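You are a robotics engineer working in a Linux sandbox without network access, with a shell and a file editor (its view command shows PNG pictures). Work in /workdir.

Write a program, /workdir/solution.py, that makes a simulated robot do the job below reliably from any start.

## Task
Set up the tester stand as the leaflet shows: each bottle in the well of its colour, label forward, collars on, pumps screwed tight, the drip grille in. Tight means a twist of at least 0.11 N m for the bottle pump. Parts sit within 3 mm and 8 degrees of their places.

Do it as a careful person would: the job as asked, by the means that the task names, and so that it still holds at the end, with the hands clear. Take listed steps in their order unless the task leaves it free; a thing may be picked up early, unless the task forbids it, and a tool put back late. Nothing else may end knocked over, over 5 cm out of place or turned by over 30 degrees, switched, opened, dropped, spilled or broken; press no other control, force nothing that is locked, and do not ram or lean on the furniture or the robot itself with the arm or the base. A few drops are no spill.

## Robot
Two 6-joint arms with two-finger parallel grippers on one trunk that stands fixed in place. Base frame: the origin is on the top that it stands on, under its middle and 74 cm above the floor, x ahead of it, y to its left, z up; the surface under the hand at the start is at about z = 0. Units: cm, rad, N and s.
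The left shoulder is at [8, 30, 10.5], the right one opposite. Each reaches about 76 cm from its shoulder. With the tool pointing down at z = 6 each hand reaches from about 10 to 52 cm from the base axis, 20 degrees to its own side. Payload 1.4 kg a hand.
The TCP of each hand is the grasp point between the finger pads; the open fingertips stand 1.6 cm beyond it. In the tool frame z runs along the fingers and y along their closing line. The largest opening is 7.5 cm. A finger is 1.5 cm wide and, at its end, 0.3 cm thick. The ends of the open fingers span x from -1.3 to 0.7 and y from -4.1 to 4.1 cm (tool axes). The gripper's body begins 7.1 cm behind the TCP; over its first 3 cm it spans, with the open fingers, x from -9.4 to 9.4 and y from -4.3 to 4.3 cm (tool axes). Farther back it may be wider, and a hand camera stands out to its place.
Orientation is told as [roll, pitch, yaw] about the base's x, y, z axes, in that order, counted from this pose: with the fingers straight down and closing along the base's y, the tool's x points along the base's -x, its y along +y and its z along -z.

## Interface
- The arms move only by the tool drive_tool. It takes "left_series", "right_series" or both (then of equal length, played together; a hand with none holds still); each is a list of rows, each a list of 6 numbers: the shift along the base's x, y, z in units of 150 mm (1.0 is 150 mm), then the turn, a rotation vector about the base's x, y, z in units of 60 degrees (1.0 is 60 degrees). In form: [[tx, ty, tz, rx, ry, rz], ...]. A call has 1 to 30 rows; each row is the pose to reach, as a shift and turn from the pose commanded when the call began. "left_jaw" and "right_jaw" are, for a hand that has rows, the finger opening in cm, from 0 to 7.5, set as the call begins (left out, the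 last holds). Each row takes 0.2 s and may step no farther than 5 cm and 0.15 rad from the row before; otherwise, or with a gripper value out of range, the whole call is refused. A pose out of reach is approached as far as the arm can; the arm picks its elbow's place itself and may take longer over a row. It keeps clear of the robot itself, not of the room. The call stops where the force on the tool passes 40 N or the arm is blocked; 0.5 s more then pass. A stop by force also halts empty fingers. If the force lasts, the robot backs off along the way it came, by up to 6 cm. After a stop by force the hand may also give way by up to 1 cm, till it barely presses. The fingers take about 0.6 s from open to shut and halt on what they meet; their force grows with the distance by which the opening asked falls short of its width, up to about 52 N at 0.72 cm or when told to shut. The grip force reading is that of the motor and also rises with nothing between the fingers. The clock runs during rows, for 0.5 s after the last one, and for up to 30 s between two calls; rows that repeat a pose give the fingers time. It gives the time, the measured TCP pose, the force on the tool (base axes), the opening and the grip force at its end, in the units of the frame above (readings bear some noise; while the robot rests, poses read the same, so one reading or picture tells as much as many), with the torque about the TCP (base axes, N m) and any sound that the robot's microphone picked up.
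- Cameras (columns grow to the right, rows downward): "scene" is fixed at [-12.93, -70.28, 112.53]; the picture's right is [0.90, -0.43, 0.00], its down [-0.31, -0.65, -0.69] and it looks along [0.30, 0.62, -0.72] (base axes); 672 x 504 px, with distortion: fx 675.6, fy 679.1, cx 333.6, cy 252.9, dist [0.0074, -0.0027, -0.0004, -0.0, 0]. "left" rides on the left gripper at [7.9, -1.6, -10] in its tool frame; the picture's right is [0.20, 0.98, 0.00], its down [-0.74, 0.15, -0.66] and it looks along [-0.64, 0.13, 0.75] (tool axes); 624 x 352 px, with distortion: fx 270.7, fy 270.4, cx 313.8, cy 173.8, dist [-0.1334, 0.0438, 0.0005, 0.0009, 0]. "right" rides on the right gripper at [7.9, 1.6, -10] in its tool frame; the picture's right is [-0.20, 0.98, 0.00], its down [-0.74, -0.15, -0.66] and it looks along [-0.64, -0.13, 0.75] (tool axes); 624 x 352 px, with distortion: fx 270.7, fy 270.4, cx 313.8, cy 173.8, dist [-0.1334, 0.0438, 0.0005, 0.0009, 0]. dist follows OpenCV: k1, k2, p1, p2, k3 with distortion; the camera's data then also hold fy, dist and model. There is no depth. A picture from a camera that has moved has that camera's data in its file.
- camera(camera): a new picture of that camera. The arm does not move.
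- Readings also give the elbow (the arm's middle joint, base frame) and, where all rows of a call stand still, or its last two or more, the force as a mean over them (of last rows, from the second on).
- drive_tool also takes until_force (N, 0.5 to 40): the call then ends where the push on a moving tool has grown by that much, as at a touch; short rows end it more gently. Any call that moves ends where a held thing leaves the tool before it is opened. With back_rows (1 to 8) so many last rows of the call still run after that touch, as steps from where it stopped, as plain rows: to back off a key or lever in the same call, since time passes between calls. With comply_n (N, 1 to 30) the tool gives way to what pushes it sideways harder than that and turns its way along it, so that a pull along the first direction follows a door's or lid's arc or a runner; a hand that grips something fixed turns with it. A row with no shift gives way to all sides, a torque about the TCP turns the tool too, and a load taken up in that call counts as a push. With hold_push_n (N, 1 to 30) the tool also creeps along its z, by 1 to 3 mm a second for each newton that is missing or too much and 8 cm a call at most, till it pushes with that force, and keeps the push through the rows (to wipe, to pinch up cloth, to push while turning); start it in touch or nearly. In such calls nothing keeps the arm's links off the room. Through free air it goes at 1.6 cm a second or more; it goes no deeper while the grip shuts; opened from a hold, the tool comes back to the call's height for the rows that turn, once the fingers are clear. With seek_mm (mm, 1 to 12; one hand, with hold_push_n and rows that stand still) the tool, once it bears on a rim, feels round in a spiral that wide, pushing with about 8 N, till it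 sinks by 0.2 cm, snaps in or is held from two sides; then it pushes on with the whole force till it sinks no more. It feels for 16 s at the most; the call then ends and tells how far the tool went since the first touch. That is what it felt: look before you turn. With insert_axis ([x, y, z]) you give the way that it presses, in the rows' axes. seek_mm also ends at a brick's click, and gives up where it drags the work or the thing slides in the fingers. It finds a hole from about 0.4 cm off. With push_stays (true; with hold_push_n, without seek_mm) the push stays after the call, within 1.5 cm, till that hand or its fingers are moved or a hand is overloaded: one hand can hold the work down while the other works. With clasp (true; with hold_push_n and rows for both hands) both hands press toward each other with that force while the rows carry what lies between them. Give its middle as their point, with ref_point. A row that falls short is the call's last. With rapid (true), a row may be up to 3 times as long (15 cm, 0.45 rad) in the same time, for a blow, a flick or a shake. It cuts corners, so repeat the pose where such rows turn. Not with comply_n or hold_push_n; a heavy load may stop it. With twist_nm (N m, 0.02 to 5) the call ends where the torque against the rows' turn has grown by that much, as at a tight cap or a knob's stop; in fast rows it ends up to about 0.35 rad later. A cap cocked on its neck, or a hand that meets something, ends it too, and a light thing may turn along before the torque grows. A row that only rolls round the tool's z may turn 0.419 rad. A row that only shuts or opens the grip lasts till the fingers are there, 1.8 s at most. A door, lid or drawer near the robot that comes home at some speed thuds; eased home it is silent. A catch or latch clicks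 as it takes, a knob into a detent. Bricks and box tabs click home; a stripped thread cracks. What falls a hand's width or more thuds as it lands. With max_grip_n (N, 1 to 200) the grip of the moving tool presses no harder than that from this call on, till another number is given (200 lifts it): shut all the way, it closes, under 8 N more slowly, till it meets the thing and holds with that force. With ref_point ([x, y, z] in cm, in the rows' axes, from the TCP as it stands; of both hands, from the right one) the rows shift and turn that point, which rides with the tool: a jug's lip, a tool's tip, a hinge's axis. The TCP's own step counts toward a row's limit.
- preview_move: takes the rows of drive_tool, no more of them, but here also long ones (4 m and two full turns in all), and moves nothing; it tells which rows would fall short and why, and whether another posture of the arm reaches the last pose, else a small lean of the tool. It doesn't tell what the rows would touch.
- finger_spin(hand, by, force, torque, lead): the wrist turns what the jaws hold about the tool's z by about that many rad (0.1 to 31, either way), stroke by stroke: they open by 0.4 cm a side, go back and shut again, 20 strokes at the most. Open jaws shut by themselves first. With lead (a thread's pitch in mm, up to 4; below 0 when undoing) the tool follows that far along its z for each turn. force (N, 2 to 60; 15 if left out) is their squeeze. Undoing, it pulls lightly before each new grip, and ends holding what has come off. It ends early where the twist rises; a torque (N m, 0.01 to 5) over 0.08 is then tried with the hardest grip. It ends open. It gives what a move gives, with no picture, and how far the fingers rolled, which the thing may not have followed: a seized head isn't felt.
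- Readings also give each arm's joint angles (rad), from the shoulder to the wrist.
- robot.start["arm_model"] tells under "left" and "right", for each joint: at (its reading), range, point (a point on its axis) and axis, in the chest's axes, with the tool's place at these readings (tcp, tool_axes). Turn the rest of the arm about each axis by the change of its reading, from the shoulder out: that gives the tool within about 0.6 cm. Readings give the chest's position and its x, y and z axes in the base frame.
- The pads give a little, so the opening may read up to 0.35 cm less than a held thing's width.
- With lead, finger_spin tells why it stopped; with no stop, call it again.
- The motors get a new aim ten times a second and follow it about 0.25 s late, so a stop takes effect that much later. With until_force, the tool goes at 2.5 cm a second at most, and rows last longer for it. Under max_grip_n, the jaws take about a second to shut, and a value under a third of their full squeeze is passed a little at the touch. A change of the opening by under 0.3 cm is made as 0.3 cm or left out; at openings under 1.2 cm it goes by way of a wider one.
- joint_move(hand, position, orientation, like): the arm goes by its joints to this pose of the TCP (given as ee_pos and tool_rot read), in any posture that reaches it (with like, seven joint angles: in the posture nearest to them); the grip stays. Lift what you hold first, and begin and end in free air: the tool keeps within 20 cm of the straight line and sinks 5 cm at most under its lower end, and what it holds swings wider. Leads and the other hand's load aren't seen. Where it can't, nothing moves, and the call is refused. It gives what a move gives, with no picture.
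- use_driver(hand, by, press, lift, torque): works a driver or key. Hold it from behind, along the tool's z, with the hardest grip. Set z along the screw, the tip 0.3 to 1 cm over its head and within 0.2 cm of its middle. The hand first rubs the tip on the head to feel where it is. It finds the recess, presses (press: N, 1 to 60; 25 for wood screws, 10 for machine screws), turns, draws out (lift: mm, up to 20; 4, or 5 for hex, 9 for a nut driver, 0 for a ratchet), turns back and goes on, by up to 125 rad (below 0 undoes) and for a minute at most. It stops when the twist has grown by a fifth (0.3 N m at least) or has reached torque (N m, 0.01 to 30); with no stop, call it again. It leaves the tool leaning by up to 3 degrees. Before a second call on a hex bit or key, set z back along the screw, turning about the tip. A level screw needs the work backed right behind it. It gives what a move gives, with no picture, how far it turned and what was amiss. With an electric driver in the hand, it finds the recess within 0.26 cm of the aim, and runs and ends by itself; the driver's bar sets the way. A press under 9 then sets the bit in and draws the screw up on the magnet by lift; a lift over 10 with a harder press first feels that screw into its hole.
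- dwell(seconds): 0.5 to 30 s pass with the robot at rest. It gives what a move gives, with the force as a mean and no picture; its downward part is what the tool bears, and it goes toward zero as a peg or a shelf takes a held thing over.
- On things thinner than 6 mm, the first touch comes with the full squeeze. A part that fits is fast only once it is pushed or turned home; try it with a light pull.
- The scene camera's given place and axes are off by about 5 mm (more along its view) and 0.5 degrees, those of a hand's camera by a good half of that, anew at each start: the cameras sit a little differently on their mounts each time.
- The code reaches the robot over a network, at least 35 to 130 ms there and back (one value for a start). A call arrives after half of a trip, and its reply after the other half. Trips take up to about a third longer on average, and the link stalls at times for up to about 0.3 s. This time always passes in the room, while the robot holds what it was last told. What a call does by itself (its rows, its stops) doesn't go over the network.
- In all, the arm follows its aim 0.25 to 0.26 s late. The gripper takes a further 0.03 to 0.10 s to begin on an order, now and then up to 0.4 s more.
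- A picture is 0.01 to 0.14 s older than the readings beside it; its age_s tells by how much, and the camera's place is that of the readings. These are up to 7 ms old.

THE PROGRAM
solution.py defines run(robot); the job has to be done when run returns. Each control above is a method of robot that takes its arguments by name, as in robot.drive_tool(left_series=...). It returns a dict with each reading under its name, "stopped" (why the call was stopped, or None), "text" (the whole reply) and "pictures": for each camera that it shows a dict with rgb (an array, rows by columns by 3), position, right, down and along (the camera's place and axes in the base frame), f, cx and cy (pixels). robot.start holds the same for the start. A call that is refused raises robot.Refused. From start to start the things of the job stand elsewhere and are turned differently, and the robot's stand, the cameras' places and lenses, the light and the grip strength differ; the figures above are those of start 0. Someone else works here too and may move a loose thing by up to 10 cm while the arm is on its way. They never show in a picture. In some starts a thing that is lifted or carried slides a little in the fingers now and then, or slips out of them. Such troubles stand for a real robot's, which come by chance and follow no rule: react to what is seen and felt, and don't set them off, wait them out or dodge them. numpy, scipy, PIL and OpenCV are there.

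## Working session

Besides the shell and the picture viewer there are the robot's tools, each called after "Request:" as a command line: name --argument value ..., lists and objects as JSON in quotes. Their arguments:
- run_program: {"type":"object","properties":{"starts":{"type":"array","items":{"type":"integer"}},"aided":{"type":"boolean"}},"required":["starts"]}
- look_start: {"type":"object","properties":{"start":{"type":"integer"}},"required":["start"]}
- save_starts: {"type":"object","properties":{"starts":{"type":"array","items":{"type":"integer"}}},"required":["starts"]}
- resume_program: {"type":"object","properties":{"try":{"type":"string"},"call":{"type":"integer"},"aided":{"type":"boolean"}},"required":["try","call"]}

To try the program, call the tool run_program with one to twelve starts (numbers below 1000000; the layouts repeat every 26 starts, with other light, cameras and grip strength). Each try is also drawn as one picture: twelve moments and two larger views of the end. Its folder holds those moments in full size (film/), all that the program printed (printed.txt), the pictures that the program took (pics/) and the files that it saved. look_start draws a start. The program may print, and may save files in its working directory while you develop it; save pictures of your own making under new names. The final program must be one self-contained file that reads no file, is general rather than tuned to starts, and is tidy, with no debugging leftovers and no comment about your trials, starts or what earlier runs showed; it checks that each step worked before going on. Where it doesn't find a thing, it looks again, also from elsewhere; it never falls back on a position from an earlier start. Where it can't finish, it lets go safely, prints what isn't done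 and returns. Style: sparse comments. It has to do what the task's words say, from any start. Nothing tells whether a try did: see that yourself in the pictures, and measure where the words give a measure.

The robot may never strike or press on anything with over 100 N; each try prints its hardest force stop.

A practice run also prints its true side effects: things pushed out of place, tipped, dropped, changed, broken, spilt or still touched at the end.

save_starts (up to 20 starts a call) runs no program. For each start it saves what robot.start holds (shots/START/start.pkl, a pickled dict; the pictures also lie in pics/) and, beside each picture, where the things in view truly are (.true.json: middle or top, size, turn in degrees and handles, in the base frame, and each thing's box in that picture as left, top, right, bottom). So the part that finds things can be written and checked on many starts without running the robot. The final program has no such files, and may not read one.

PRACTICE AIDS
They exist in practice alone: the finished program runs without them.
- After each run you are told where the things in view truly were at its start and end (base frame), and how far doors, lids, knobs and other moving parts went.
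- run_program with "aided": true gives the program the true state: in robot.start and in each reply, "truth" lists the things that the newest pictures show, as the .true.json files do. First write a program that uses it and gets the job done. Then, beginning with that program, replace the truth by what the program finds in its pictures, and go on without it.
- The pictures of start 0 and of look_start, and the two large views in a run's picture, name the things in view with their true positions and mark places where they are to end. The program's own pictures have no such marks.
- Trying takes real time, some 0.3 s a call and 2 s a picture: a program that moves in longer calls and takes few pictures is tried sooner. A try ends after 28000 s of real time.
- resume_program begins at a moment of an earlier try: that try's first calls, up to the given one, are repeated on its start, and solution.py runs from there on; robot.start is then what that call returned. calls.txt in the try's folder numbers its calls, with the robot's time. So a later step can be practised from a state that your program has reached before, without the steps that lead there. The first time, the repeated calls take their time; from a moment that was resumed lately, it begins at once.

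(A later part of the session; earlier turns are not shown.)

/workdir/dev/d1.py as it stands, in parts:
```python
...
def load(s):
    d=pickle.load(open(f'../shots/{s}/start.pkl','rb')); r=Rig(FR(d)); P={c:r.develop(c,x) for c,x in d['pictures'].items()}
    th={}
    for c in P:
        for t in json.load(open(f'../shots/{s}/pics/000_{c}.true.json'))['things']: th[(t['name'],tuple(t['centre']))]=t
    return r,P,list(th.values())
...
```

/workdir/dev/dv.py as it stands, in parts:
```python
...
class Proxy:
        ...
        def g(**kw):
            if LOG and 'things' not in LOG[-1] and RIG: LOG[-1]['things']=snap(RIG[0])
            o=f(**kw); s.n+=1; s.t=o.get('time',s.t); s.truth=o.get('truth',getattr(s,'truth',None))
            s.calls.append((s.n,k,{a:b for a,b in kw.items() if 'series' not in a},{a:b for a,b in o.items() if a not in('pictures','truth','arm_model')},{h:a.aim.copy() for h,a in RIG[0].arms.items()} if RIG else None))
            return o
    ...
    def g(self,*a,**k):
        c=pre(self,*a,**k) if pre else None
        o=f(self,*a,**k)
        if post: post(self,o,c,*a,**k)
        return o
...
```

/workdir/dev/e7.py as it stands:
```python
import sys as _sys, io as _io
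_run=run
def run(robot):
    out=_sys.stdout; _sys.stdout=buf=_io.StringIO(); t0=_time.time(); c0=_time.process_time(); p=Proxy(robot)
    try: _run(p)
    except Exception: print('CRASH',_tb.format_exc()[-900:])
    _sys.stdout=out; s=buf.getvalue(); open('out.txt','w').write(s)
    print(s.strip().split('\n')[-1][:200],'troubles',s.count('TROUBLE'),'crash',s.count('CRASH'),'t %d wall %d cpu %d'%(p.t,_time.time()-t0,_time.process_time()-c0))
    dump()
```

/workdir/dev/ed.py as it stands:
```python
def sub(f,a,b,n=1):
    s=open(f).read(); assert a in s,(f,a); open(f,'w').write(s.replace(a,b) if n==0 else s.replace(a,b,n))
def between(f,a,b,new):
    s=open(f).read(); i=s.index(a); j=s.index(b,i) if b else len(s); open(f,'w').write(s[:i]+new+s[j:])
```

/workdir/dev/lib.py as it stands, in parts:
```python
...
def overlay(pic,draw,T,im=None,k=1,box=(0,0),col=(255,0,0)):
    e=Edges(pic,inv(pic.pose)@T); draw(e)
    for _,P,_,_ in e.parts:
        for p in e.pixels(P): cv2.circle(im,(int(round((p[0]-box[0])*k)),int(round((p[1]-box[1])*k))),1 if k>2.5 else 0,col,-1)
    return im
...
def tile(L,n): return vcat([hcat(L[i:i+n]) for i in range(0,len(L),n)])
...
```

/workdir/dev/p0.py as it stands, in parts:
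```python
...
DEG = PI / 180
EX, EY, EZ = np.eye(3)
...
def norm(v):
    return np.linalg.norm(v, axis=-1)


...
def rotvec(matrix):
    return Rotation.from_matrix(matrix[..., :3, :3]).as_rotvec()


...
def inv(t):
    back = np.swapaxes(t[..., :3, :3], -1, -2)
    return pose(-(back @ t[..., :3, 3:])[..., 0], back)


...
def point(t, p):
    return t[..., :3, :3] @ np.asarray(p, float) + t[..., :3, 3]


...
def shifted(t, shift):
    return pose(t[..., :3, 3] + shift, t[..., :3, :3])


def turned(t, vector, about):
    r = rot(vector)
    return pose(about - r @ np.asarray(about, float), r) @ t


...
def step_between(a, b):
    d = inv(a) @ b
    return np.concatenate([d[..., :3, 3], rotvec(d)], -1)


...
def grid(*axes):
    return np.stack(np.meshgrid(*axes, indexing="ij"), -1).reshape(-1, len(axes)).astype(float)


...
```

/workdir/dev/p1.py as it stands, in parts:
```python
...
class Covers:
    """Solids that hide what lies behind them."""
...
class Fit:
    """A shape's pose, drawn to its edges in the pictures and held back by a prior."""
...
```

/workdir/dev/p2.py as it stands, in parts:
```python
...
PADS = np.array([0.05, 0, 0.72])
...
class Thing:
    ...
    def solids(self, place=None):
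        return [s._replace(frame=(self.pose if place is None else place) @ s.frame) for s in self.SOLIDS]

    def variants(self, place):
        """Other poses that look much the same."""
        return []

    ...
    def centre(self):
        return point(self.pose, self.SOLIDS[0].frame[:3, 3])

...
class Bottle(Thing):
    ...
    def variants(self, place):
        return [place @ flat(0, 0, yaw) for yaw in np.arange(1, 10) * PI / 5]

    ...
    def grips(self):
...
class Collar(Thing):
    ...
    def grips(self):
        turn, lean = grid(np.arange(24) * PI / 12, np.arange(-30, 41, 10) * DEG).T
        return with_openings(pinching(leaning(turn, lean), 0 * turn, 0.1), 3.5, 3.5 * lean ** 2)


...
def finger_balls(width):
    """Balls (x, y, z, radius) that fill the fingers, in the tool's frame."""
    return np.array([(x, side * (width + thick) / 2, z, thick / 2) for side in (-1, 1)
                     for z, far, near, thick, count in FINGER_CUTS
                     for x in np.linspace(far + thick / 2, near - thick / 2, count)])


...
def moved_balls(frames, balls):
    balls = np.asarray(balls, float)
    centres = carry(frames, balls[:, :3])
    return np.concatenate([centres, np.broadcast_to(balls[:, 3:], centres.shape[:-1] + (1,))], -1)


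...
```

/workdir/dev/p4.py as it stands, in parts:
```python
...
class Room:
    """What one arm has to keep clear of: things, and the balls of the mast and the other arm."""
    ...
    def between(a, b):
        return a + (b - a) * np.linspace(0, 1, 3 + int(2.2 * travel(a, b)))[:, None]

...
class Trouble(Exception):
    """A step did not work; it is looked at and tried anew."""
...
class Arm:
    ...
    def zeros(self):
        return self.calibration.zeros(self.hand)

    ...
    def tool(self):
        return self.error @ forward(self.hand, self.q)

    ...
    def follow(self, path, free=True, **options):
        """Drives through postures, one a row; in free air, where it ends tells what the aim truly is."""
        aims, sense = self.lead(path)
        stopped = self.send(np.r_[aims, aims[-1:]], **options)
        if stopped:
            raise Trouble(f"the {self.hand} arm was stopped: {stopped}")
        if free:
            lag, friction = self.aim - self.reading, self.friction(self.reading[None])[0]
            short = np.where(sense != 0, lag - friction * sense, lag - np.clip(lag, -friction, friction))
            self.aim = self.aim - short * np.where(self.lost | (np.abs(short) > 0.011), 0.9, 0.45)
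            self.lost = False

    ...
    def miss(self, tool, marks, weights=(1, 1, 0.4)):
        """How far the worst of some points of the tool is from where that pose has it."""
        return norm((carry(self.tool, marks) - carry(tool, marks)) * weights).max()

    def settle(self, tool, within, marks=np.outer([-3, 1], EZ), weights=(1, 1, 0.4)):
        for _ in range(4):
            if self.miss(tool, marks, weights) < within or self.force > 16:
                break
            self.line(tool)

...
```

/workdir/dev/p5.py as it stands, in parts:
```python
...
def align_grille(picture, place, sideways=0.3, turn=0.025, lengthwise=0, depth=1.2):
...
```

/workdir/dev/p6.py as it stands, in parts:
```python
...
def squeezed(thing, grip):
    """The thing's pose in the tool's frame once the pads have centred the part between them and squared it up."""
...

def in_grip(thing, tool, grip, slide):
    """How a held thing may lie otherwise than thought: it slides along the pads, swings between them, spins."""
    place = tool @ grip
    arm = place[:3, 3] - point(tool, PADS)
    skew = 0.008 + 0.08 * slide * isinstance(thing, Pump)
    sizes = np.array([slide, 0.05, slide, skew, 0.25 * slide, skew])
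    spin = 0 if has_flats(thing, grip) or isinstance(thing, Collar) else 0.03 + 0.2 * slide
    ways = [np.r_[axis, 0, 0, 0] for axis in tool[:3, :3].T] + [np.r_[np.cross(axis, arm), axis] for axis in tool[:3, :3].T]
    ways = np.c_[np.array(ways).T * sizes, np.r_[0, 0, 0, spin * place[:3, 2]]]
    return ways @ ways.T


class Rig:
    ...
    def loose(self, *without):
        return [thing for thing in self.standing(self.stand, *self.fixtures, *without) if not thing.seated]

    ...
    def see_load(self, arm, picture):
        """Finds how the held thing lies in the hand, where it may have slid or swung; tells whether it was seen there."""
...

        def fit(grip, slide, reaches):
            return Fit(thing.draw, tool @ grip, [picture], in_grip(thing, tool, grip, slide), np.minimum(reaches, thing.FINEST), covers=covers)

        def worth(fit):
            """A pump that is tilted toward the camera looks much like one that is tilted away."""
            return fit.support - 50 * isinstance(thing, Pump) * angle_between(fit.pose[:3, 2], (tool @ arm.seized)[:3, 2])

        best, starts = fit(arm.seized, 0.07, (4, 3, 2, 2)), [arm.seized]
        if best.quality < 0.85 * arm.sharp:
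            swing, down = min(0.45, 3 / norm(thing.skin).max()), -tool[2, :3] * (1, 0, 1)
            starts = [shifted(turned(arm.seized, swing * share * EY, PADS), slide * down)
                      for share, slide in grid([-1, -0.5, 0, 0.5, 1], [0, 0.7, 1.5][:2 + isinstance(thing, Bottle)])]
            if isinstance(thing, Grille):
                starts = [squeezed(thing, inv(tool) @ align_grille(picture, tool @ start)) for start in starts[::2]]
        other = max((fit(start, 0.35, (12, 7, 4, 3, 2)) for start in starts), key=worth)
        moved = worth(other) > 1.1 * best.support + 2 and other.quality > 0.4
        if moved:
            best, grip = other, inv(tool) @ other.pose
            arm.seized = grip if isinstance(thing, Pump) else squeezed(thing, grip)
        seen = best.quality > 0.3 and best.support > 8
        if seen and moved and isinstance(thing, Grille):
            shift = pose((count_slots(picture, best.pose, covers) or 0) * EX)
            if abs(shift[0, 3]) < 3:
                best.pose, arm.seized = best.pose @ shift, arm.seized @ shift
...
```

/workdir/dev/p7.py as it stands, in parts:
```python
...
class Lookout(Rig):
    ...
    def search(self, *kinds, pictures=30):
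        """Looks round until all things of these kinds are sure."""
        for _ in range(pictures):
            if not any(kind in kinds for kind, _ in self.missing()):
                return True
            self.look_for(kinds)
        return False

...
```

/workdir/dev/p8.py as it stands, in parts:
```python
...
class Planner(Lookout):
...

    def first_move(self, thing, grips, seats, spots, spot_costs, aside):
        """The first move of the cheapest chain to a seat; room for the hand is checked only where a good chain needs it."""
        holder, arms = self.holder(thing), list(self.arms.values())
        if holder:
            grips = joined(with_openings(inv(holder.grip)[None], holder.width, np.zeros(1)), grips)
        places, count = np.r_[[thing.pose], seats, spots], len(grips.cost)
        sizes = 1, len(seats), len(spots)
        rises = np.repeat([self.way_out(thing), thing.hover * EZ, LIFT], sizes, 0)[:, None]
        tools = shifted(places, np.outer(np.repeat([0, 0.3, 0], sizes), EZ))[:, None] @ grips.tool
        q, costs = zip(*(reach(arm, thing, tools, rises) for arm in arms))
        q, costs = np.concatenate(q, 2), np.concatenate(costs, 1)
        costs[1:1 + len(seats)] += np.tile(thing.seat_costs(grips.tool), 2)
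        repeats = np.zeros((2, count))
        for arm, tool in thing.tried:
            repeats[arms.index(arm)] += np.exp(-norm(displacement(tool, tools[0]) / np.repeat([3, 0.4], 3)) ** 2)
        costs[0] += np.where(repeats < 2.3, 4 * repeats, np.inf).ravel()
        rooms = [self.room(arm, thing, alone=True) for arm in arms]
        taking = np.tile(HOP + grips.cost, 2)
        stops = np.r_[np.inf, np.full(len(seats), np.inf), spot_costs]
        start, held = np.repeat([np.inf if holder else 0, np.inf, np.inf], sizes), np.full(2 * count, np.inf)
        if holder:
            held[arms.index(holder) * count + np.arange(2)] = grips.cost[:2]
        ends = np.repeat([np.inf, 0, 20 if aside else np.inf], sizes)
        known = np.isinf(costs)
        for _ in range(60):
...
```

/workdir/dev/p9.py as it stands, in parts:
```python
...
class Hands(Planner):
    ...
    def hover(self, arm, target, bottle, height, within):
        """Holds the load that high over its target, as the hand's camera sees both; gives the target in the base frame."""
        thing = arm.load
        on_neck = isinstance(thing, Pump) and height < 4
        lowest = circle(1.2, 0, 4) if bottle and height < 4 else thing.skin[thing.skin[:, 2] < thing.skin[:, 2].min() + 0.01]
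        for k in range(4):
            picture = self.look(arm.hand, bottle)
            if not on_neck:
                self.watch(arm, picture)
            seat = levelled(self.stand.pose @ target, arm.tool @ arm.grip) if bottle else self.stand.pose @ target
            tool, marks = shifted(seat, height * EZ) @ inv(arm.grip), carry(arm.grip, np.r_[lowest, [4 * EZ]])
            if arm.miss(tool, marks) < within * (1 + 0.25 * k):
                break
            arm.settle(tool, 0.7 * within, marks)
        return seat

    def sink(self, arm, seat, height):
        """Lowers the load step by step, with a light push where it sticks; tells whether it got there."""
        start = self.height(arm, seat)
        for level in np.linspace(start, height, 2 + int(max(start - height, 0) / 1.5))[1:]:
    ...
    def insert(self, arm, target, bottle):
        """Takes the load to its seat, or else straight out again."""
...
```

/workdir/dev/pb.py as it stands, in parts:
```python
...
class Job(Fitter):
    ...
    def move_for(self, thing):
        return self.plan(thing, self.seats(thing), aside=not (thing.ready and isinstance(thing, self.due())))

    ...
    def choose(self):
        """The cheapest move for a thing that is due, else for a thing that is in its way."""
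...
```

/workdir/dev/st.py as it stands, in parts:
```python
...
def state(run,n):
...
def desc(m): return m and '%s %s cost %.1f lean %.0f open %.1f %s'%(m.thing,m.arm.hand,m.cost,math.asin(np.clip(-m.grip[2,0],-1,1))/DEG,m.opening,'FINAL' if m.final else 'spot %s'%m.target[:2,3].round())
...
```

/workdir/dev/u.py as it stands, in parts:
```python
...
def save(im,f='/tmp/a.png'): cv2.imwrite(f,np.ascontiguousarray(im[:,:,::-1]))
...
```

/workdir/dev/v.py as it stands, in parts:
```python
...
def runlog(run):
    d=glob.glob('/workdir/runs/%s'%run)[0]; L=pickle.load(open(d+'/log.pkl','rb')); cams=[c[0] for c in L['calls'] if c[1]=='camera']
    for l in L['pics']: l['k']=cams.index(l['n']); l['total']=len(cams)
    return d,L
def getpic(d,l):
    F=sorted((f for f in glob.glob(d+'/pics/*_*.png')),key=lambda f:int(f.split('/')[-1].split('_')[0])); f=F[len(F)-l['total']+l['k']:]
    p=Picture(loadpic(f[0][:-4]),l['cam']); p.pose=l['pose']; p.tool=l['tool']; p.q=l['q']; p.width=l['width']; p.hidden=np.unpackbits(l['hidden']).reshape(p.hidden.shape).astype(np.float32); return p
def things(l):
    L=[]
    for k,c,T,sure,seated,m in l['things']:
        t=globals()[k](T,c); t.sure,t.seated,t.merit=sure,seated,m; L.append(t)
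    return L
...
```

View /tmp/a.png

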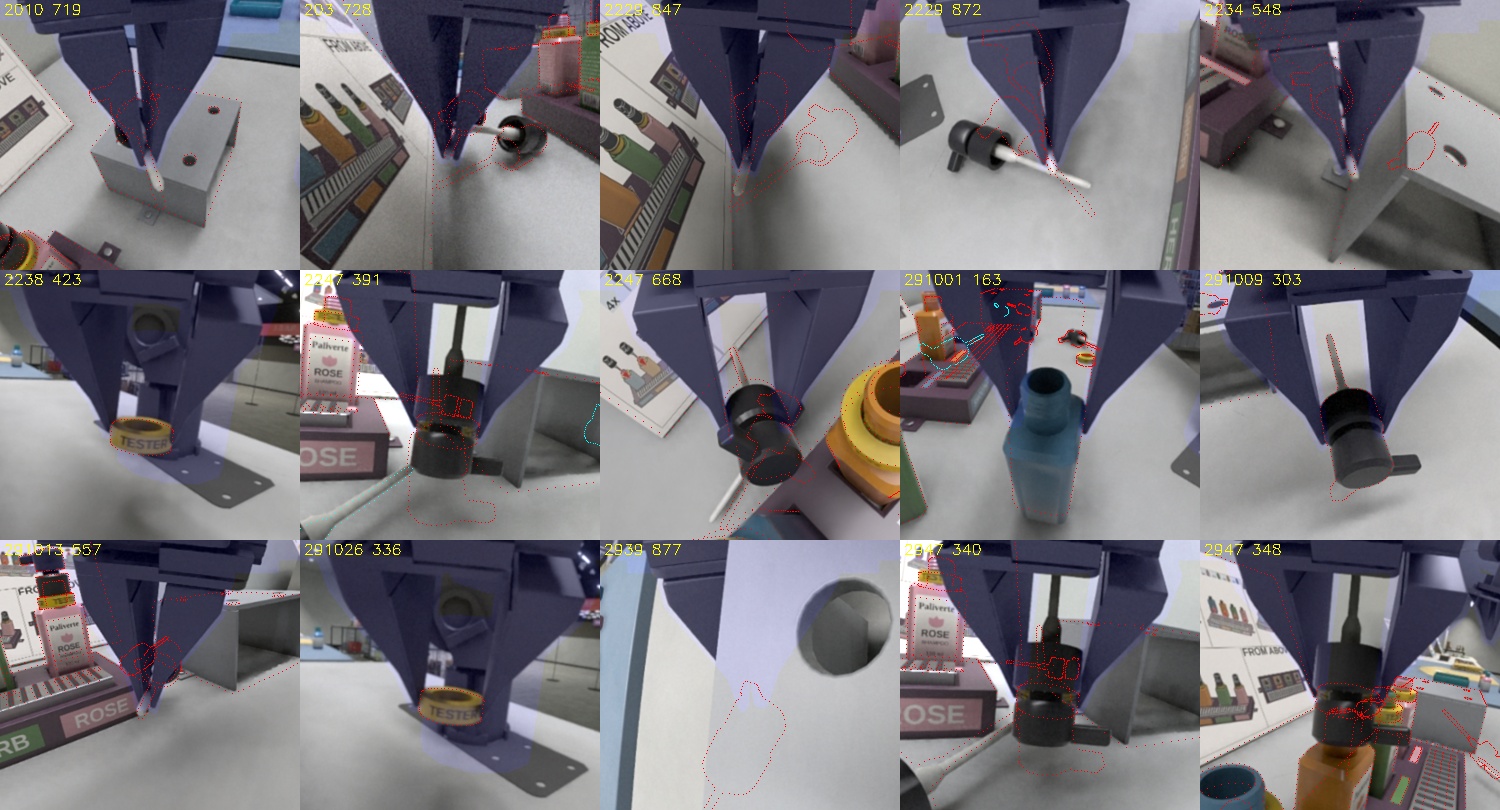

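```bash
cd /workdir/dev; grep -E "^#(3[2-9][0-9]|4[0-3][0-9]) " ../runs/029_start47/out.txt | cut -c1-150 | head -50; python v.py 029_start47 0.7 327 331 334 340 348 352 357 360 364
```

```text
#320   hover (0.04 0.09 -0.07|0.0 -0.2 -0.2) S err (-0.12 -0.08 -0.02|-0.0 -0.1 0.1)
#321   sink 1.6 True (-0.01 -0.12 1.60|-0.2 0.1 0.2) [2.8, -0.9, 1.2]
#322   sink 0.2 True (0.04 0.05 0.13|-0.2 -0.2 -0.1) [-0.3, 0.2, 0.8]
#325   SEAT collar True (0.09 0.11 -0.03|3.0 -7.9 2.2)
#325 PICK collar right cost 13.6 lean 40 open 5.9 FINAL [ 26. -26.  -0.] t 471
#327 TROUBLE the collar is not seen where it was 
#327 PICK collar left cost 19.0 lean 40 open 4.6 FINAL [ 26. -26.  -0.] t 476
#340   load False q 0.80 (0.00 0.00 0.00|0.0 0.0 0.0)
#340   held w 3.35 q 0.80 (-0.08 -0.00 -0.13|-0.0 -0.0 -0.0)
#340 PUT collar left cost 0.3 lean 40 open 5.8 FINAL t 498
#342   load False q 0.80 (0.00 0.00 0.00|0.0 0.0 0.0)
#344   load False q 0.80 (0.00 0.00 0.00|0.0 0.0 0.0)
#348   load False q 0.80 (0.00 0.00 0.00|0.0 0.0 0.0)
#348   hover (0.03 -0.02 -0.06|-0.1 -0.1 0.0) S err (0.09 0.01 -0.00|-0.0 0.2 -0.0)
#349   sink 1.6 True (-0.08 0.09 1.34|-0.1 0.4 0.1) [-1.3, 0.3, 0.7]
#350   sink 0.2 True (-0.04 -0.02 0.16|-0.0 0.1 -0.0) [0.1, 0.5, 1.0]
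#353   SEAT collar True (0.09 -0.02 0.06|-0.6 -0.8 -0.2)
#353 PICK pump right cost 6.1 lean 82 open 4.1 FINAL [43.  1.  2.] t 512
#364 TROUBLE the right hand doesn't get to the pump 
#364 PICK pump right cost 3.6 lean 82 open 5.4 FINAL [ 21. -19.   2.] t 532
#373   load True q 0.79 (-0.06 0.24 0.39|-1.0 -1.8 -1.7)
#373   held w 3.02 q 0.79 (0.19 0.00 0.26|-1.4 1.5 -1.7)
#373 PUT pump right cost 0.2 lean 80 open 5.4 FINAL t 551
#377   hover (-0.17 -0.12 0.22|-0.3 -0.5 -0.0)  err (0.00 0.00 0.00|-0.0 -0.0 0.0)
#380   sink 4.8 True (-0.04 -0.03 4.90|-0.2 -0.5 -0.2) [-0.1, 0.1, 1.2]
#391   hover (-0.05 0.00 -0.25|-0.1 0.1 0.0)  err (0.05 -0.32 -0.09|0.0 0.0 0.0)
#392   sink -0.2 True (-0.01 -0.04 0.15|-0.3 -0.7 -0.1) [-1.7, -1.2, 3.2]
#395   SEAT pump True (0.09 -0.19 0.09|-3.7 -1.7 -6.1)
#404   turn r -713 0.15 False wound 138 seen 37 TRUE [37.0, 4.8, 9.8] yaw 43.0 tilt 0
#411   turn r -575 0.15 False wound 274 seen -100 TRUE [35.8, 5.4, 9.7] yaw -97.0 tilt 0
#418   turn r -439 0.15 False wound 300 seen -126 TRUE [35.9, 5.7, 9.7] yaw -126.0 tilt 0
#425   turn r -412 0.15 False wound 438 seen 96 TRUE [37.2, 5.4, 9.6] yaw 95.0 tilt 0
#433   turn r -274 0.15 False wound 508 seen 27 TRUE [36.8, 4.7, 9.5] yaw 25.0 tilt 0
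```

View /tmp/a.png

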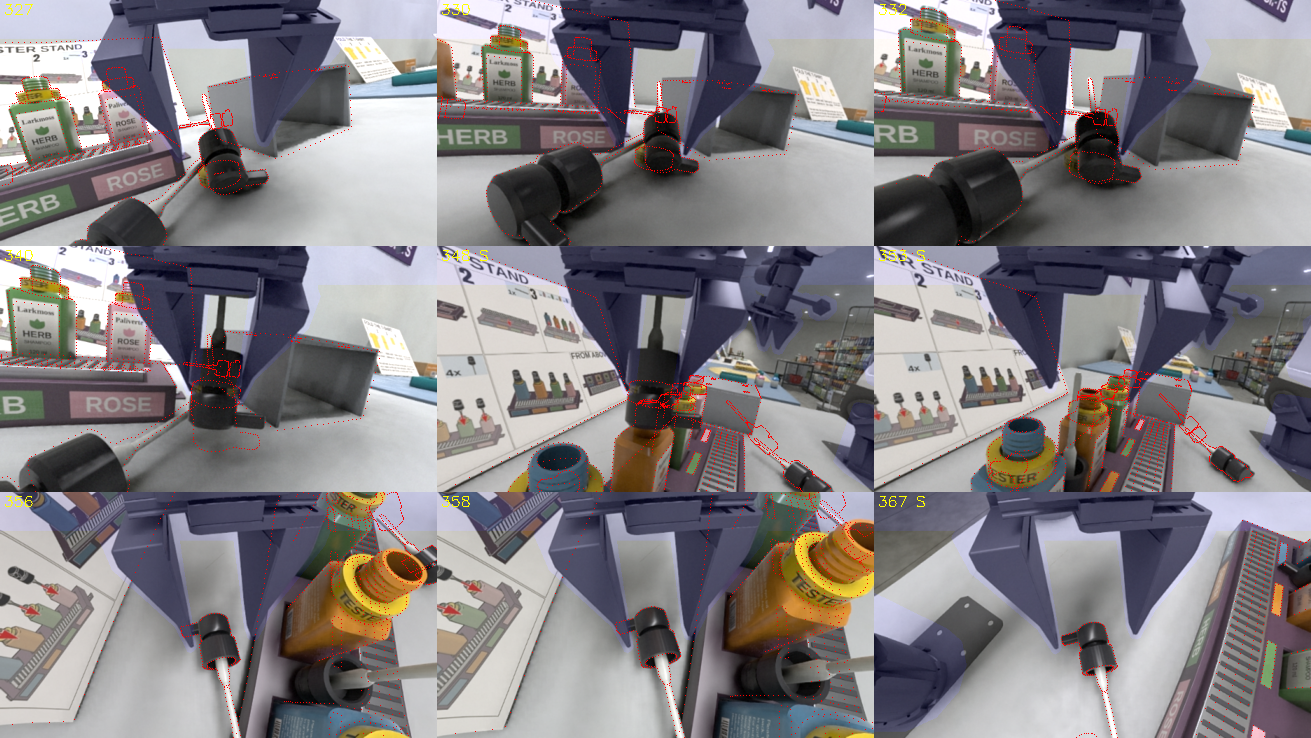

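```bash
cd /workdir/dev; cat > /tmp/t.py <<'E'
import sys; sys.path.insert(0,'/workdir/dev')
from st import *
ims=[]
for run,n in (('029_start1006',181),('029_start1006',186),('029_start1006',203),('029_start1006',243),('029_start1001',163)):
    d,L=runlog(run); l=min(L['pics'],key=lambda l:abs(l['n']-n)); p=getpic(d,l); h=l['cam']; g=l['grip'][h]; tool=p.tool
    th=things(l); t=min([t for t in th if isinstance(t,Bottle)],key=lambda t:norm((t.pose-tool@g)[:3,3]))
    cov=Covers([s for o in th if o is not t and o.sure for s in o.solids()])
    down=-tool[2,:3]*(1,0,1); side=np.cross(down,EY)
    t0=time.time(); res=[]
    for sw,a,b in grid(np.arange(-4,5)*.2,np.arange(6)*.8,[-1.2,0,1.2]):
        s=shifted(turned(g,sw*EY,PADS),a*down+b*side)
        f=Fit(t.draw,tool@s,[p],in_grip(t,tool,s,.35),(12,7,4,3,2),covers=cov); res.append((f.support,f.quality,f.share,sw,a,b,f.pose))
    res.sort(key=lambda r:-r[0]); print(run,n,'%.1fs'%(time.time()-t0),'down',down.round(2))
    for r in res[:4]:
        gg=inv(tool)@r[6]; print('  ',np.round(r[:6],2),'pads in bottle',point(inv(gg),PADS).round(2),'swing',(rotvec(gg[:3,:3]@g[:3,:3].T)/DEG).round())
    print('  n good',sum(r[0]>.9*res[0][0] for r in res),'was',point(inv(g),PADS).round(2))
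    im=p.raw.copy(); overlay(p,t.draw,res[0][6],im); ims.append(im[::-1,::-1][:,130:490])
save(tile(ims,3))
E
python /tmp/t.py
```

```text
029_start1006 181 2.6s down [0.28 0.   0.96]
   [71.22  0.7   0.89 -0.2   3.2   0.  ] pads in bottle [ 1.49 -0.05  9.11] swing [ -1. -20.  -1.]
   [70.55  0.7   0.89 -0.2   2.4  -1.2 ] pads in bottle [1.56 0.   8.96] swing [ -1. -20.  -0.]
   [70.27  0.7   0.89 -0.2   3.2  -1.2 ] pads in bottle [ 1.54 -0.    9.01] swing [ -1. -20.  -0.]
   [70.23  0.7   0.89 -0.4   2.4   0.  ] pads in bottle [1.55 0.   8.98] swing [ -1. -20.   0.]
  n good 10 was [ 0.45 -0.06  5.96]
029_start1006 186 2.5s down [ 0.34 -0.    0.94]
   [42.79  0.48  0.7  -0.2   3.2   1.2 ] pads in bottle [ 0.64 -0.58  8.9 ] swing [ -3.  -5. -19.]
   [31.97  0.33  0.88 -0.8   4.   -1.2 ] pads in bottle [3.86 0.05 7.37] swing [  1. -45.  -0.]
   [31.52  0.32  0.79 -0.2   2.4   0.  ] pads in bottle [1.09 0.02 8.4 ] swing [  0. -11.  -0.]
   [30.53  0.3   0.81 -0.2   1.6  -1.2 ] pads in bottle [1.4  0.04 8.06] swing [  0. -13.  -1.]
  n good 1 was [ 0.45 -0.06  5.96]
029_start1006 203 2.4s down [0.1  0.   0.99]
   [41.08  0.87  0.43 -0.8   4.    1.2 ] pads in bottle [ 1.71 -0.1   8.86] swing [ -0. -53.   2.]
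   [24.05  0.69  0.32 -0.6   4.    0.  ] pads in bottle [2.62 0.15 9.06] swing [  0. -32.   5.]
   [22.38  0.5   0.41 -0.6   1.6   1.2 ] pads in bottle [-0.11  0.05  8.11] swing [  1. -33.  -0.]
   [21.29  0.48  0.4  -0.6   0.8   1.2 ] pads in bottle [0.2  0.04 7.27] swing [  0. -33.  -0.]
  n good 1 was [ 0.45 -0.06  5.96]
029_start1006 243 2.5s down [ 0.18 -0.    0.98]
   [52.03  0.91  0.52 -0.8   4.    1.2 ] pads in bottle [ 1.76 -0.03  8.24] swing [  1. -49.  -1.]
   [51.65  0.91  0.52 -0.8   2.4   0.  ] pads in bottle [1.77 0.02 8.05] swing [  1. -49.   0.]
   [51.45  0.9   0.52 -0.8   3.2   1.2 ] pads in bottle [ 1.75 -0.04  8.19] swing [  1. -49.  -1.]
   [50.82  0.91  0.51 -0.6   3.2   0.  ] pads in bottle [1.78 0.02 8.14] swing [  1. -49.   0.]
  n good 4 was [0.45 0.03 5.96]
029_start1001 163 2.6s down [ 0.32 -0.    0.95]
   [69.02  0.71  0.76  0.    3.2   0.  ] pads in bottle [ 0.93 -0.01  8.41] swing [  1. -15.   0.]
   [68.78  0.72  0.75 -0.2   3.2  -1.2 ] pads in bottle [ 1.   -0.    8.32] swing [  1. -15.   0.]
   [68.76  0.7   0.78 -0.4   2.4   0.  ] pads in bottle [ 1.01 -0.02  8.29] swing [  0. -16.  -0.]
   [68.7   0.72  0.76  0.    3.2  -1.2 ] pads in bottle [ 0.95 -0.01  8.38] swing [  1. -15.   0.]
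  n good 19 was [0.07 0.04 5.69]
```

View /tmp/a.png

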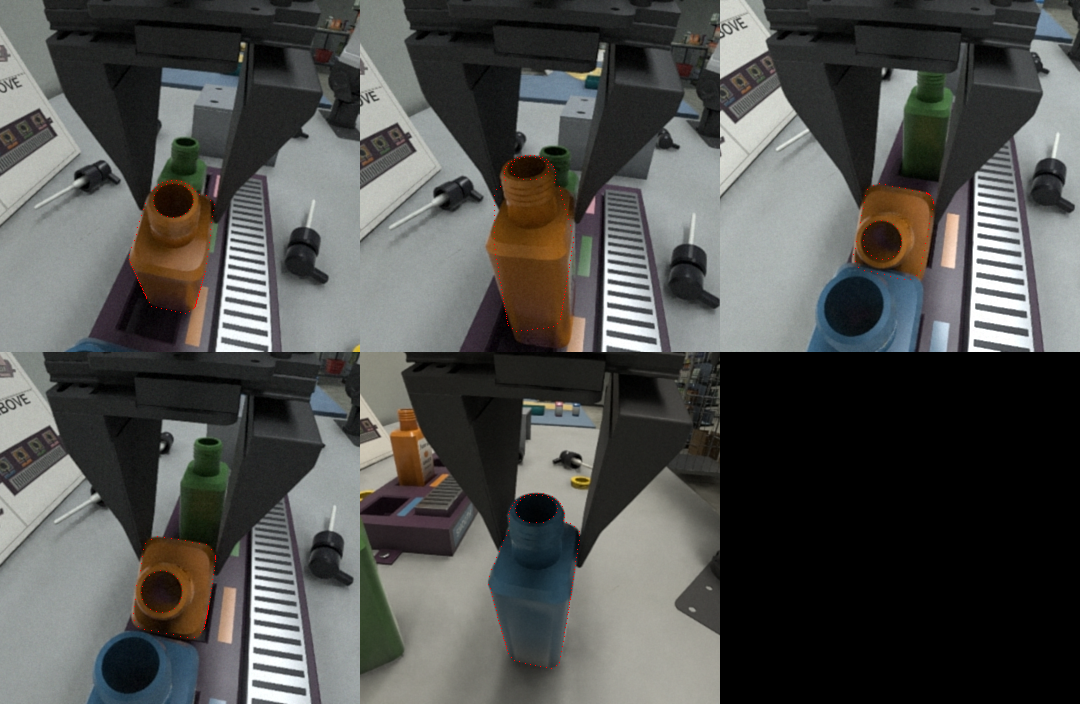

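```bash
cd /workdir/dev; python - <<'E'
from lib import *
F=[];M=[]
for d in glob.glob('/workdir/runs/029_*')+glob.glob('/workdir/runs/022_*'):
    L=pickle.load(open(d+'/log.pkl','rb'))
    for c in L['calls']:
        if c[1]=='drive_tool' and 'twist_nm' not in c[2] and 'max_grip_n' not in c[2]:
            F.append(max(norm(c[3]['left_contact_force']),norm(c[3]['right_contact_force'])))
    import re
    for l in open(d+'/out.txt'):
        m=re.search(r'hover \((\S+) (\S+) (\S+)\|',l)
        if m: M.append((norm(np.array(m.groups(),float)*(1,1,.4)),d[-12:],l.split()[0]))
F=np.array(F); print(len(F),np.percentile(F,[50,90,99,99.5]),[(F>x).sum() for x in (10,12,16,20,25)])
M.sort(reverse=True); print(len(M),[(round(m[0],1),)+m[1:] for m in M[:30]])
E
grep -E "^#" ../runs/029_start1001/out.txt | awk -F'[# ]' '$2>690' | grep -v "turn r\|turn l" | cut -c1-150 | head -90
```

```text
8980 [ 2.062  3.897 10.961 14.454] [np.int64(111), np.int64(73), np.int64(38), np.int64(28), np.int64(16)]
407 [(np.float64(4.1), '29_start1006', '#206'), (np.float64(3.8), '29_start1006', '#220'), (np.float64(3.5), '29_start1006', '#213'), (np.float64(2.8), '29_start1006', '#228'), (np.float64(2.7), '29_start1006', '#186'), (np.float64(2.5), '29_start1006', '#196'), (np.float64(2.5), '29_start1006', '#239'), (np.float64(2.4), '29_start1006', '#246'), (np.float64(0.5), '/022_start48', '#610'), (np.float64(0.3), '/022_start46', '#427'), (np.float64(0.3), '/022_start48', '#575'), (np.float64(0.3), '/022_start48', '#581'), (np.float64(0.3), '29_start1026', '#678'), (np.float64(0.2), '/029_start39', '#915'), (np.float64(0.2), '/022_start50', '#372'), (np.float64(0.2), '29_start1006', '#806'), (np.float64(0.2), '/022_start38', '#289'), (np.float64(0.2), '/022_start49', '#461'), (np.float64(0.2), '/022_start48',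 '#901'), (np.float64(0.2), '/029_start51', '#756'), (np.float64(0.2), '/022_start48', '#129'), (np.float64(0.2), '/022_start29', '#402'), (np.float64(0.2), '/022_start48', '#590'), (np.float64(0.2), '/022_start49', '#87'), (np.float64(0.2), '/029_start47', '#377'), (np.float64(0.2), '29_start1026', '#195'), (np.float64(0.2), '/022_start42', '#462'), (np.float64(0.2), '/022_start29', '#500'), (np.float64(0.2), '/022_start42', '#559'), (np.float64(0.2), '/029_start47', '#143')]
#698 PICK pump right cost 19.5 lean -83 open 2.1 spot [-37.   2.] [54. -1.  2.] t 1200
#700 TROUBLE the pump can't be taken as planned 
#700 TROUBLE no pump can be taken 
#700   doubt pump [ 73. -51.   2.]
#700   doubt pump [55. -1.  2.]
#710 TROUBLE no pump can be taken 
#710 PICK pump right cost 24.3 lean -22 open 4.3 spot [-37.   5.] [ 72. -51.   1.] t 1269
#720 TROUBLE the right hand doesn't get to the pump 
#720   doubt pump [ 72. -51.   1.]
#726 PICK pump left cost 26.9 lean -47 open 4.3 spot [-30.   5.] [55. -1.  1.] t 1307
#730   doubt pump [55. -1.  1.]
#730 TROUBLE the pump is not seen where it was 
#736 PICK pump left cost 30.6 lean 46 open 2.1 spot [-28.   6.] [55. -1.  1.] t 1343
#740 TROUBLE the pump can't be taken as planned 
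#740 PICK pump right cost 29.5 lean -77 open 2.1 spot [-32.   7.] [54. -1.  2.] t 1363
#744   doubt pump [54. -1.  2.]
#744 TROUBLE the pump is not seen where it was 
#748 PICK pump right cost 33.0 lean -87 open 4.3 spot [-38.   0.] [55. -1.  1.] t 1399
#761   load True q 0.72 (-0.02 0.16 -0.09|1.2 -0.1 2.5)
#761   held w 2.98 q 0.72 (0.10 -0.02 -0.08|-1.7 1.1 2.8)
#761 PUT pump right cost 9.6 lean -89 open 5.4 spot [-25. -12.] t 1425
#766   sink -0.7 True (-0.37 0.24 0.00|-0.0 0.2 -0.3) [-4.6, -1.9, 16.4]
#770   doubt pump [17. -7.  2.]
#770   doubt pump [17. -7.  2.]
#770 PICK pump right cost 15.5 lean 73 open 5.4 FINAL [17. -7.  2.] t 1438
#779   held w 2.99 q 0.77 (0.03 0.03 0.02|-1.4 0.1 -0.4)
#779 PUT pump right cost 0.2 lean 73 open 5.4 FINAL t 1453
#783   hover (0.07 -0.01 0.25|-0.2 0.2 -0.0)  err (0.00 0.00 0.00|-0.0 -0.0 0.0)
#786   sink 4.8 True (0.03 -0.17 4.99|-0.5 0.2 -0.2) [-0.1, -0.2, 1.4]
#788   hover (-0.01 -0.09 0.08|-0.4 0.1 -0.0)  err (-0.07 0.15 -0.07|-0.0 -0.0 0.0)
#790   sink -0.2 True (0.01 0.00 0.23|-0.2 0.2 0.1) [-3.5, -1.3, 3.7]
#793   SEAT pump True (0.02 -0.29 0.11|-3.5 -0.4 -6.5)
#793 TROUBLE the left hand can't turn the pump 
#793 TROUBLE the left hand can't turn the pump 
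#853 TROUBLE no pump can be taken 
#853 TROUBLE no pump can be taken 
#853   doubt pump [ 74. -49.   2.]
#861 TROUBLE no pump can be taken 
#861 PICK pump right cost 30.6 lean 24 open 2.0 spot [ -4. -18.] [ 74. -49.   2.] t 1621
#874   doubt pump [ 74. -49.   2.]
#874 TROUBLE the fingers closed to 0.0 cm on the pump 
#874   doubt pump [ 74. -49.   2.]
#884 TROUBLE no pump can be taken 
#884 TROUBLE no pump can be taken 
#884   doubt pump [ 74. -47.   2.]
#902   SEAT pump None (0.00 0.00 0.00|0.0 0.0 0.0)
#904   SEAT pump None (0.00 0.00 0.00|0.0 0.0 0.0)
#906   SEAT pump None (0.00 0.00 0.00|0.0 0.0 0.0)
#906   doubt pump [ 53. -24.  11.]
#906 TROUBLE no pump can be taken 
#929 TROUBLE no pump can be taken 
#929 PICK pump right cost 36.5 lean 47 open 4.3 spot [-13. -23.] [ 71. -48.   2.] t 1778
#941   doubt pump [ 71. -48.   2.]
#941 TROUBLE the fingers closed to 0.0 cm on the pump 
#941   doubt pump [ 71. -48.   2.]
#947 TROUBLE no pump can be taken 
#947 TROUBLE no pump can be taken 
#947   doubt pump [ 75. -47.   1.]
#949 TROUBLE no pump can be taken 
#949 TROUBLE no pump can be taken 
#949 TROUBLE no pump can be taken 
#949   doubt pump [ 75. -47.   2.]
#951 TROUBLE no pump can be taken 
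#951 TROUBLE no pump can be taken 
#951 TROUBLE no pump can be taken 
#951   doubt pump [ 74. -47.   2.]
#967 TROUBLE no pump can be taken 
#967 TROUBLE no pump can be taken 
#967 TROUBLE no pump can be taken 
#967   doubt pump [ 75. -47.   2.]
#969 TROUBLE no pump can be taken 
#969 TROUBLE no pump can be taken 
#969 TROUBLE no pump can be taken 
#969   doubt pump [ 74. -47.   2.]
#971 TROUBLE no pump can be taken 
```

```bash
cd /workdir/dev; cat > /tmp/e.py <<'E'
from ed import *
sub('p6.py','''def in_grip(thing, tool, grip, slide):''','''def slipped(tool, grip, swings, slides, asides=(0,)):
    """The grip after the thing has swung between the pads, and slid down and across them."""
    down = -tool[2, :3] * (1, 0, 1)
    return [shifted(turned(grip, swing * EY, PADS), slide * down + aside * np.cross(down, EY))
            for swing, slide, aside in grid(swings, slides, asides)]


def in_grip(thing, tool, grip, slide):''')
between('p6.py','''        best, starts = fit(arm.seized, 0.07''','''        moved = worth(other)''','''        def search(starts):
            return max((fit(start, 0.35, (12, 7, 4, 3, 2)) for start in starts), key=worth)

        best, starts, tall = fit(arm.seized, 0.07, (4, 3, 2, 2)), [arm.seized], isinstance(thing, Bottle)
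        if best.quality < 0.85 * arm.sharp:
            swing = min(0.45, 3 / norm(thing.skin).max())
            starts = slipped(tool, arm.seized, np.linspace(-swing, swing, 5), [0, 0.7, 1.5][:2 + tall])
            if isinstance(thing, Grille):
                starts = [squeezed(thing, inv(tool) @ align_grille(picture, tool @ start)) for start in starts[::2]]
        other = search(starts)
        if max(best.quality, other.quality) < 0.5 and best.share > 0.2 and not isinstance(thing, Grille):
            starts = slipped(tool, arm.seized, np.arange(-4, 5) * 0.2, np.arange(6 if tall else 2) * 0.8, [-1.1, 0, 1.1])
            far = search(starts + ([] if tall else thing.variants(arm.seized)))
            other = far if far.quality > 0.55 and far.support > 22 else other
''')
sub('p4.py','''        if free:
            lag,''','''        if free and self.force < 16:
            lag,''')
sub('p9.py','''            arm.settle(tool, 0.7 * within, marks)
        return seat
''','''            arm.settle(tool, 0.7 * within, marks)
        if arm.miss(tool, marks) > 1.0:
            arm.setbacks += 1
            raise Trouble(f"the {thing} is held up over its seat")
        return seat
''')
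sub('p8.py','''    def first_move(self, thing,''','''    def catches(self, thing, grips):
        """Whether each grip would catch another thing between the fingers as well."""
        room, gaps = Room(None, self.loose(thing), []), np.zeros(len(grips.width))
        for width in set(grips.width):
            own = grips.width == width
            gaps[own] = room.gaps(moved_balls(thing.pose @ grips.tool[own], finger_balls(max(width - 1, 0))))
        return gaps < -0.05 - thing.daring

    def first_move(self, thing,''')
sub('p8.py','''        costs[0] += np.where(repeats < 2.3, 4 * repeats, np.inf).ravel()
''','''        costs[0] += np.where((repeats < 2.3) & ~self.catches(thing, grips), 4 * repeats, np.inf).ravel()
''')
E
PYTHONPATH=. python /tmp/e.py; cat > /tmp/t.py <<'E'
import sys; sys.path.insert(0,'/workdir/dev')
from st import *
r,d,L,l=state('029_start47',325)
for t in r.loose():
    if isinstance(t,Collar): g=t.grips(); print(t.centre.round(1),r.catches(t,g).mean(),desc(r.move_for(t)))
t0=time.time(); m=r.choose(); print(desc(m),m.thing.centre.round(1),time.time()-t0)
for run,n in (('029_start1006',181),('029_start1001',163),('029_start1009',303),('029_start1013',557),('029_start1026',336),('022_start47',668),('020_start3',728),('022_start29',872),('022_start29',847)):
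    r,d,L,l=state(run,n); a=r.arms[l['cam']]; p=getpic(d,l); a.sharp=.8; g=a.grip; t0=time.time()
    ok=r.see_load(a,p); print(run,n,a.load,ok,round(a.sharp,2),step_between(g,a.grip).round(2),'%.1fs'%(time.time()-t0))
E
python /tmp/t.py
```

```text
[ 26.1 -26.1   0.4] 0.9895833333333334 None
pump right cost 9.6 lean -90 open 5.4 spot [ 39. -20.] [ 24.9 -26.    3. ] 1.8096473217010498
029_start1006 181 orange bottle True 0.74 [ 2.17  0.14 -3.23  0.01 -0.34  0.04] 2.9s
029_start1001 163 blue bottle True 0.71 [ 1.35 -0.01 -2.6  -0.01 -0.27  0.  ] 2.9s
029_start1009 303 pump True 0.62 [ 0.04 -0.16  0.06 -0.07 -0.01  1.7 ] 1.5s
029_start1013 557 pump False 0.8 [0. 0. 0. 0. 0. 0.] 0.0s
029_start1026 336 collar False 0.8 [0. 0. 0. 0. 0. 0.] 0.0s
022_start47 668 pump True 0.42 [ 0.06 -0.13  0.29  0.01  0.02  0.15] 1.5s
020_start3 728 pump False 0.8 [0. 0. 0. 0. 0. 0.] 0.2s
022_start29 872 pump False 0.8 [0. 0. 0. 0. 0. 0.] 0.2s
022_start29 847 pump False 0.8 [0. 0. 0. 0. 0. 0.] 0.2s
```

```bash
cd /workdir/dev; ls; wc -l p*.py dv.py e7.py; cat mk.sh; cat smoke.py
```

```text
a1.py
a2.py
a3.py
a4.py
a4b.py
a5.py
a6.py
b1.py
b2.py
b3.py
b4.py
b5.py
b6.py
b7.py
b8.py
b9.py
ba0.py
bak19
bak20
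bak21
bak23
bf.py
c1.py
c2.py
c3.py
c4.py
c5.py
c6.py
c7.py
c8.py
c9.py
cal.pkl
cal2.pkl
col.py
d1.py
d2.py
dr.py
dv.py
e1.py
e10.py
e2.py
e3.py
e4.py
e5.py
e6.py
e7.py
e8.py
e9.py
ed.py
f1.py
f2.py
fix.pkl
g1.py
g2.py
g3.py
h1.py
h2.py
ins.py
k1.py
k2.py
kin0.py
lf.py
lf2.py
lib.py
m1.py
m2.py
m3.py
m4.py
m5.py
mk.sh
mont.py
n1.py
n2.py
n3.py
n4.py
o1.py
o2.py
p0.py
p1.py
p2.py
p3.py
p4.py
p5.py
p6.py
p7.py
p8.py
p9.py
pa.py
pb.py
pin.py
q.py
s1.py
s2.py
s3.py
sl.py
smoke.py
sp.py
sp2.py
st.py
stands.pkl
t1.py
t2.py
tb.py
tr.py
u.py
v.py
w1.py
w2.py
w3.py
x0.py
x1.py
   191 p0.py
   319 p1.py
   424 p2.py
   121 p3.py
   245 p4.py
   258 p5.py
   210 p6.py
   312 p7.py
   193 p8.py
   191 p9.py
   123 pa.py
   237 pb.py
    13 pin.py
    68 dv.py
     9 e7.py
  2914 total
#!/bin/sh
cd /workdir/dev; cat p[0-9a-c].py > ../solution.py; for f in "$@"; do echo >> ../solution.py; echo >> ../solution.py; cat $f >> ../solution.py; done; python -m py_compile ../solution.py; rm -rf ../__pycache__
from lib import *
import sys,traceback
class Ref(Exception): pass
class R:
    Refused=Ref
    def __init__(s,st): s.start=st; s.n=0
    def drive_tool(s,**k):
        s.n+=1
        if s.n>int(sys.argv[2]): raise SystemExit('enough')
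        return dict(s.start,stopped=None)
    def camera(s,camera): return dict(s.start,stopped=None)
st=pickle.load(open(f'../shots/{sys.argv[1]}/start.pkl','rb'))
j=Job(R(st)); j.get_bearings(); print(j.stand.pose[:3,3],yaw_of(j.stand.pose)/DEG,j.fixtures[0].pose[:3,3],[(str(t),t.sure) for t in j.things])
j.calibrate_both()
```

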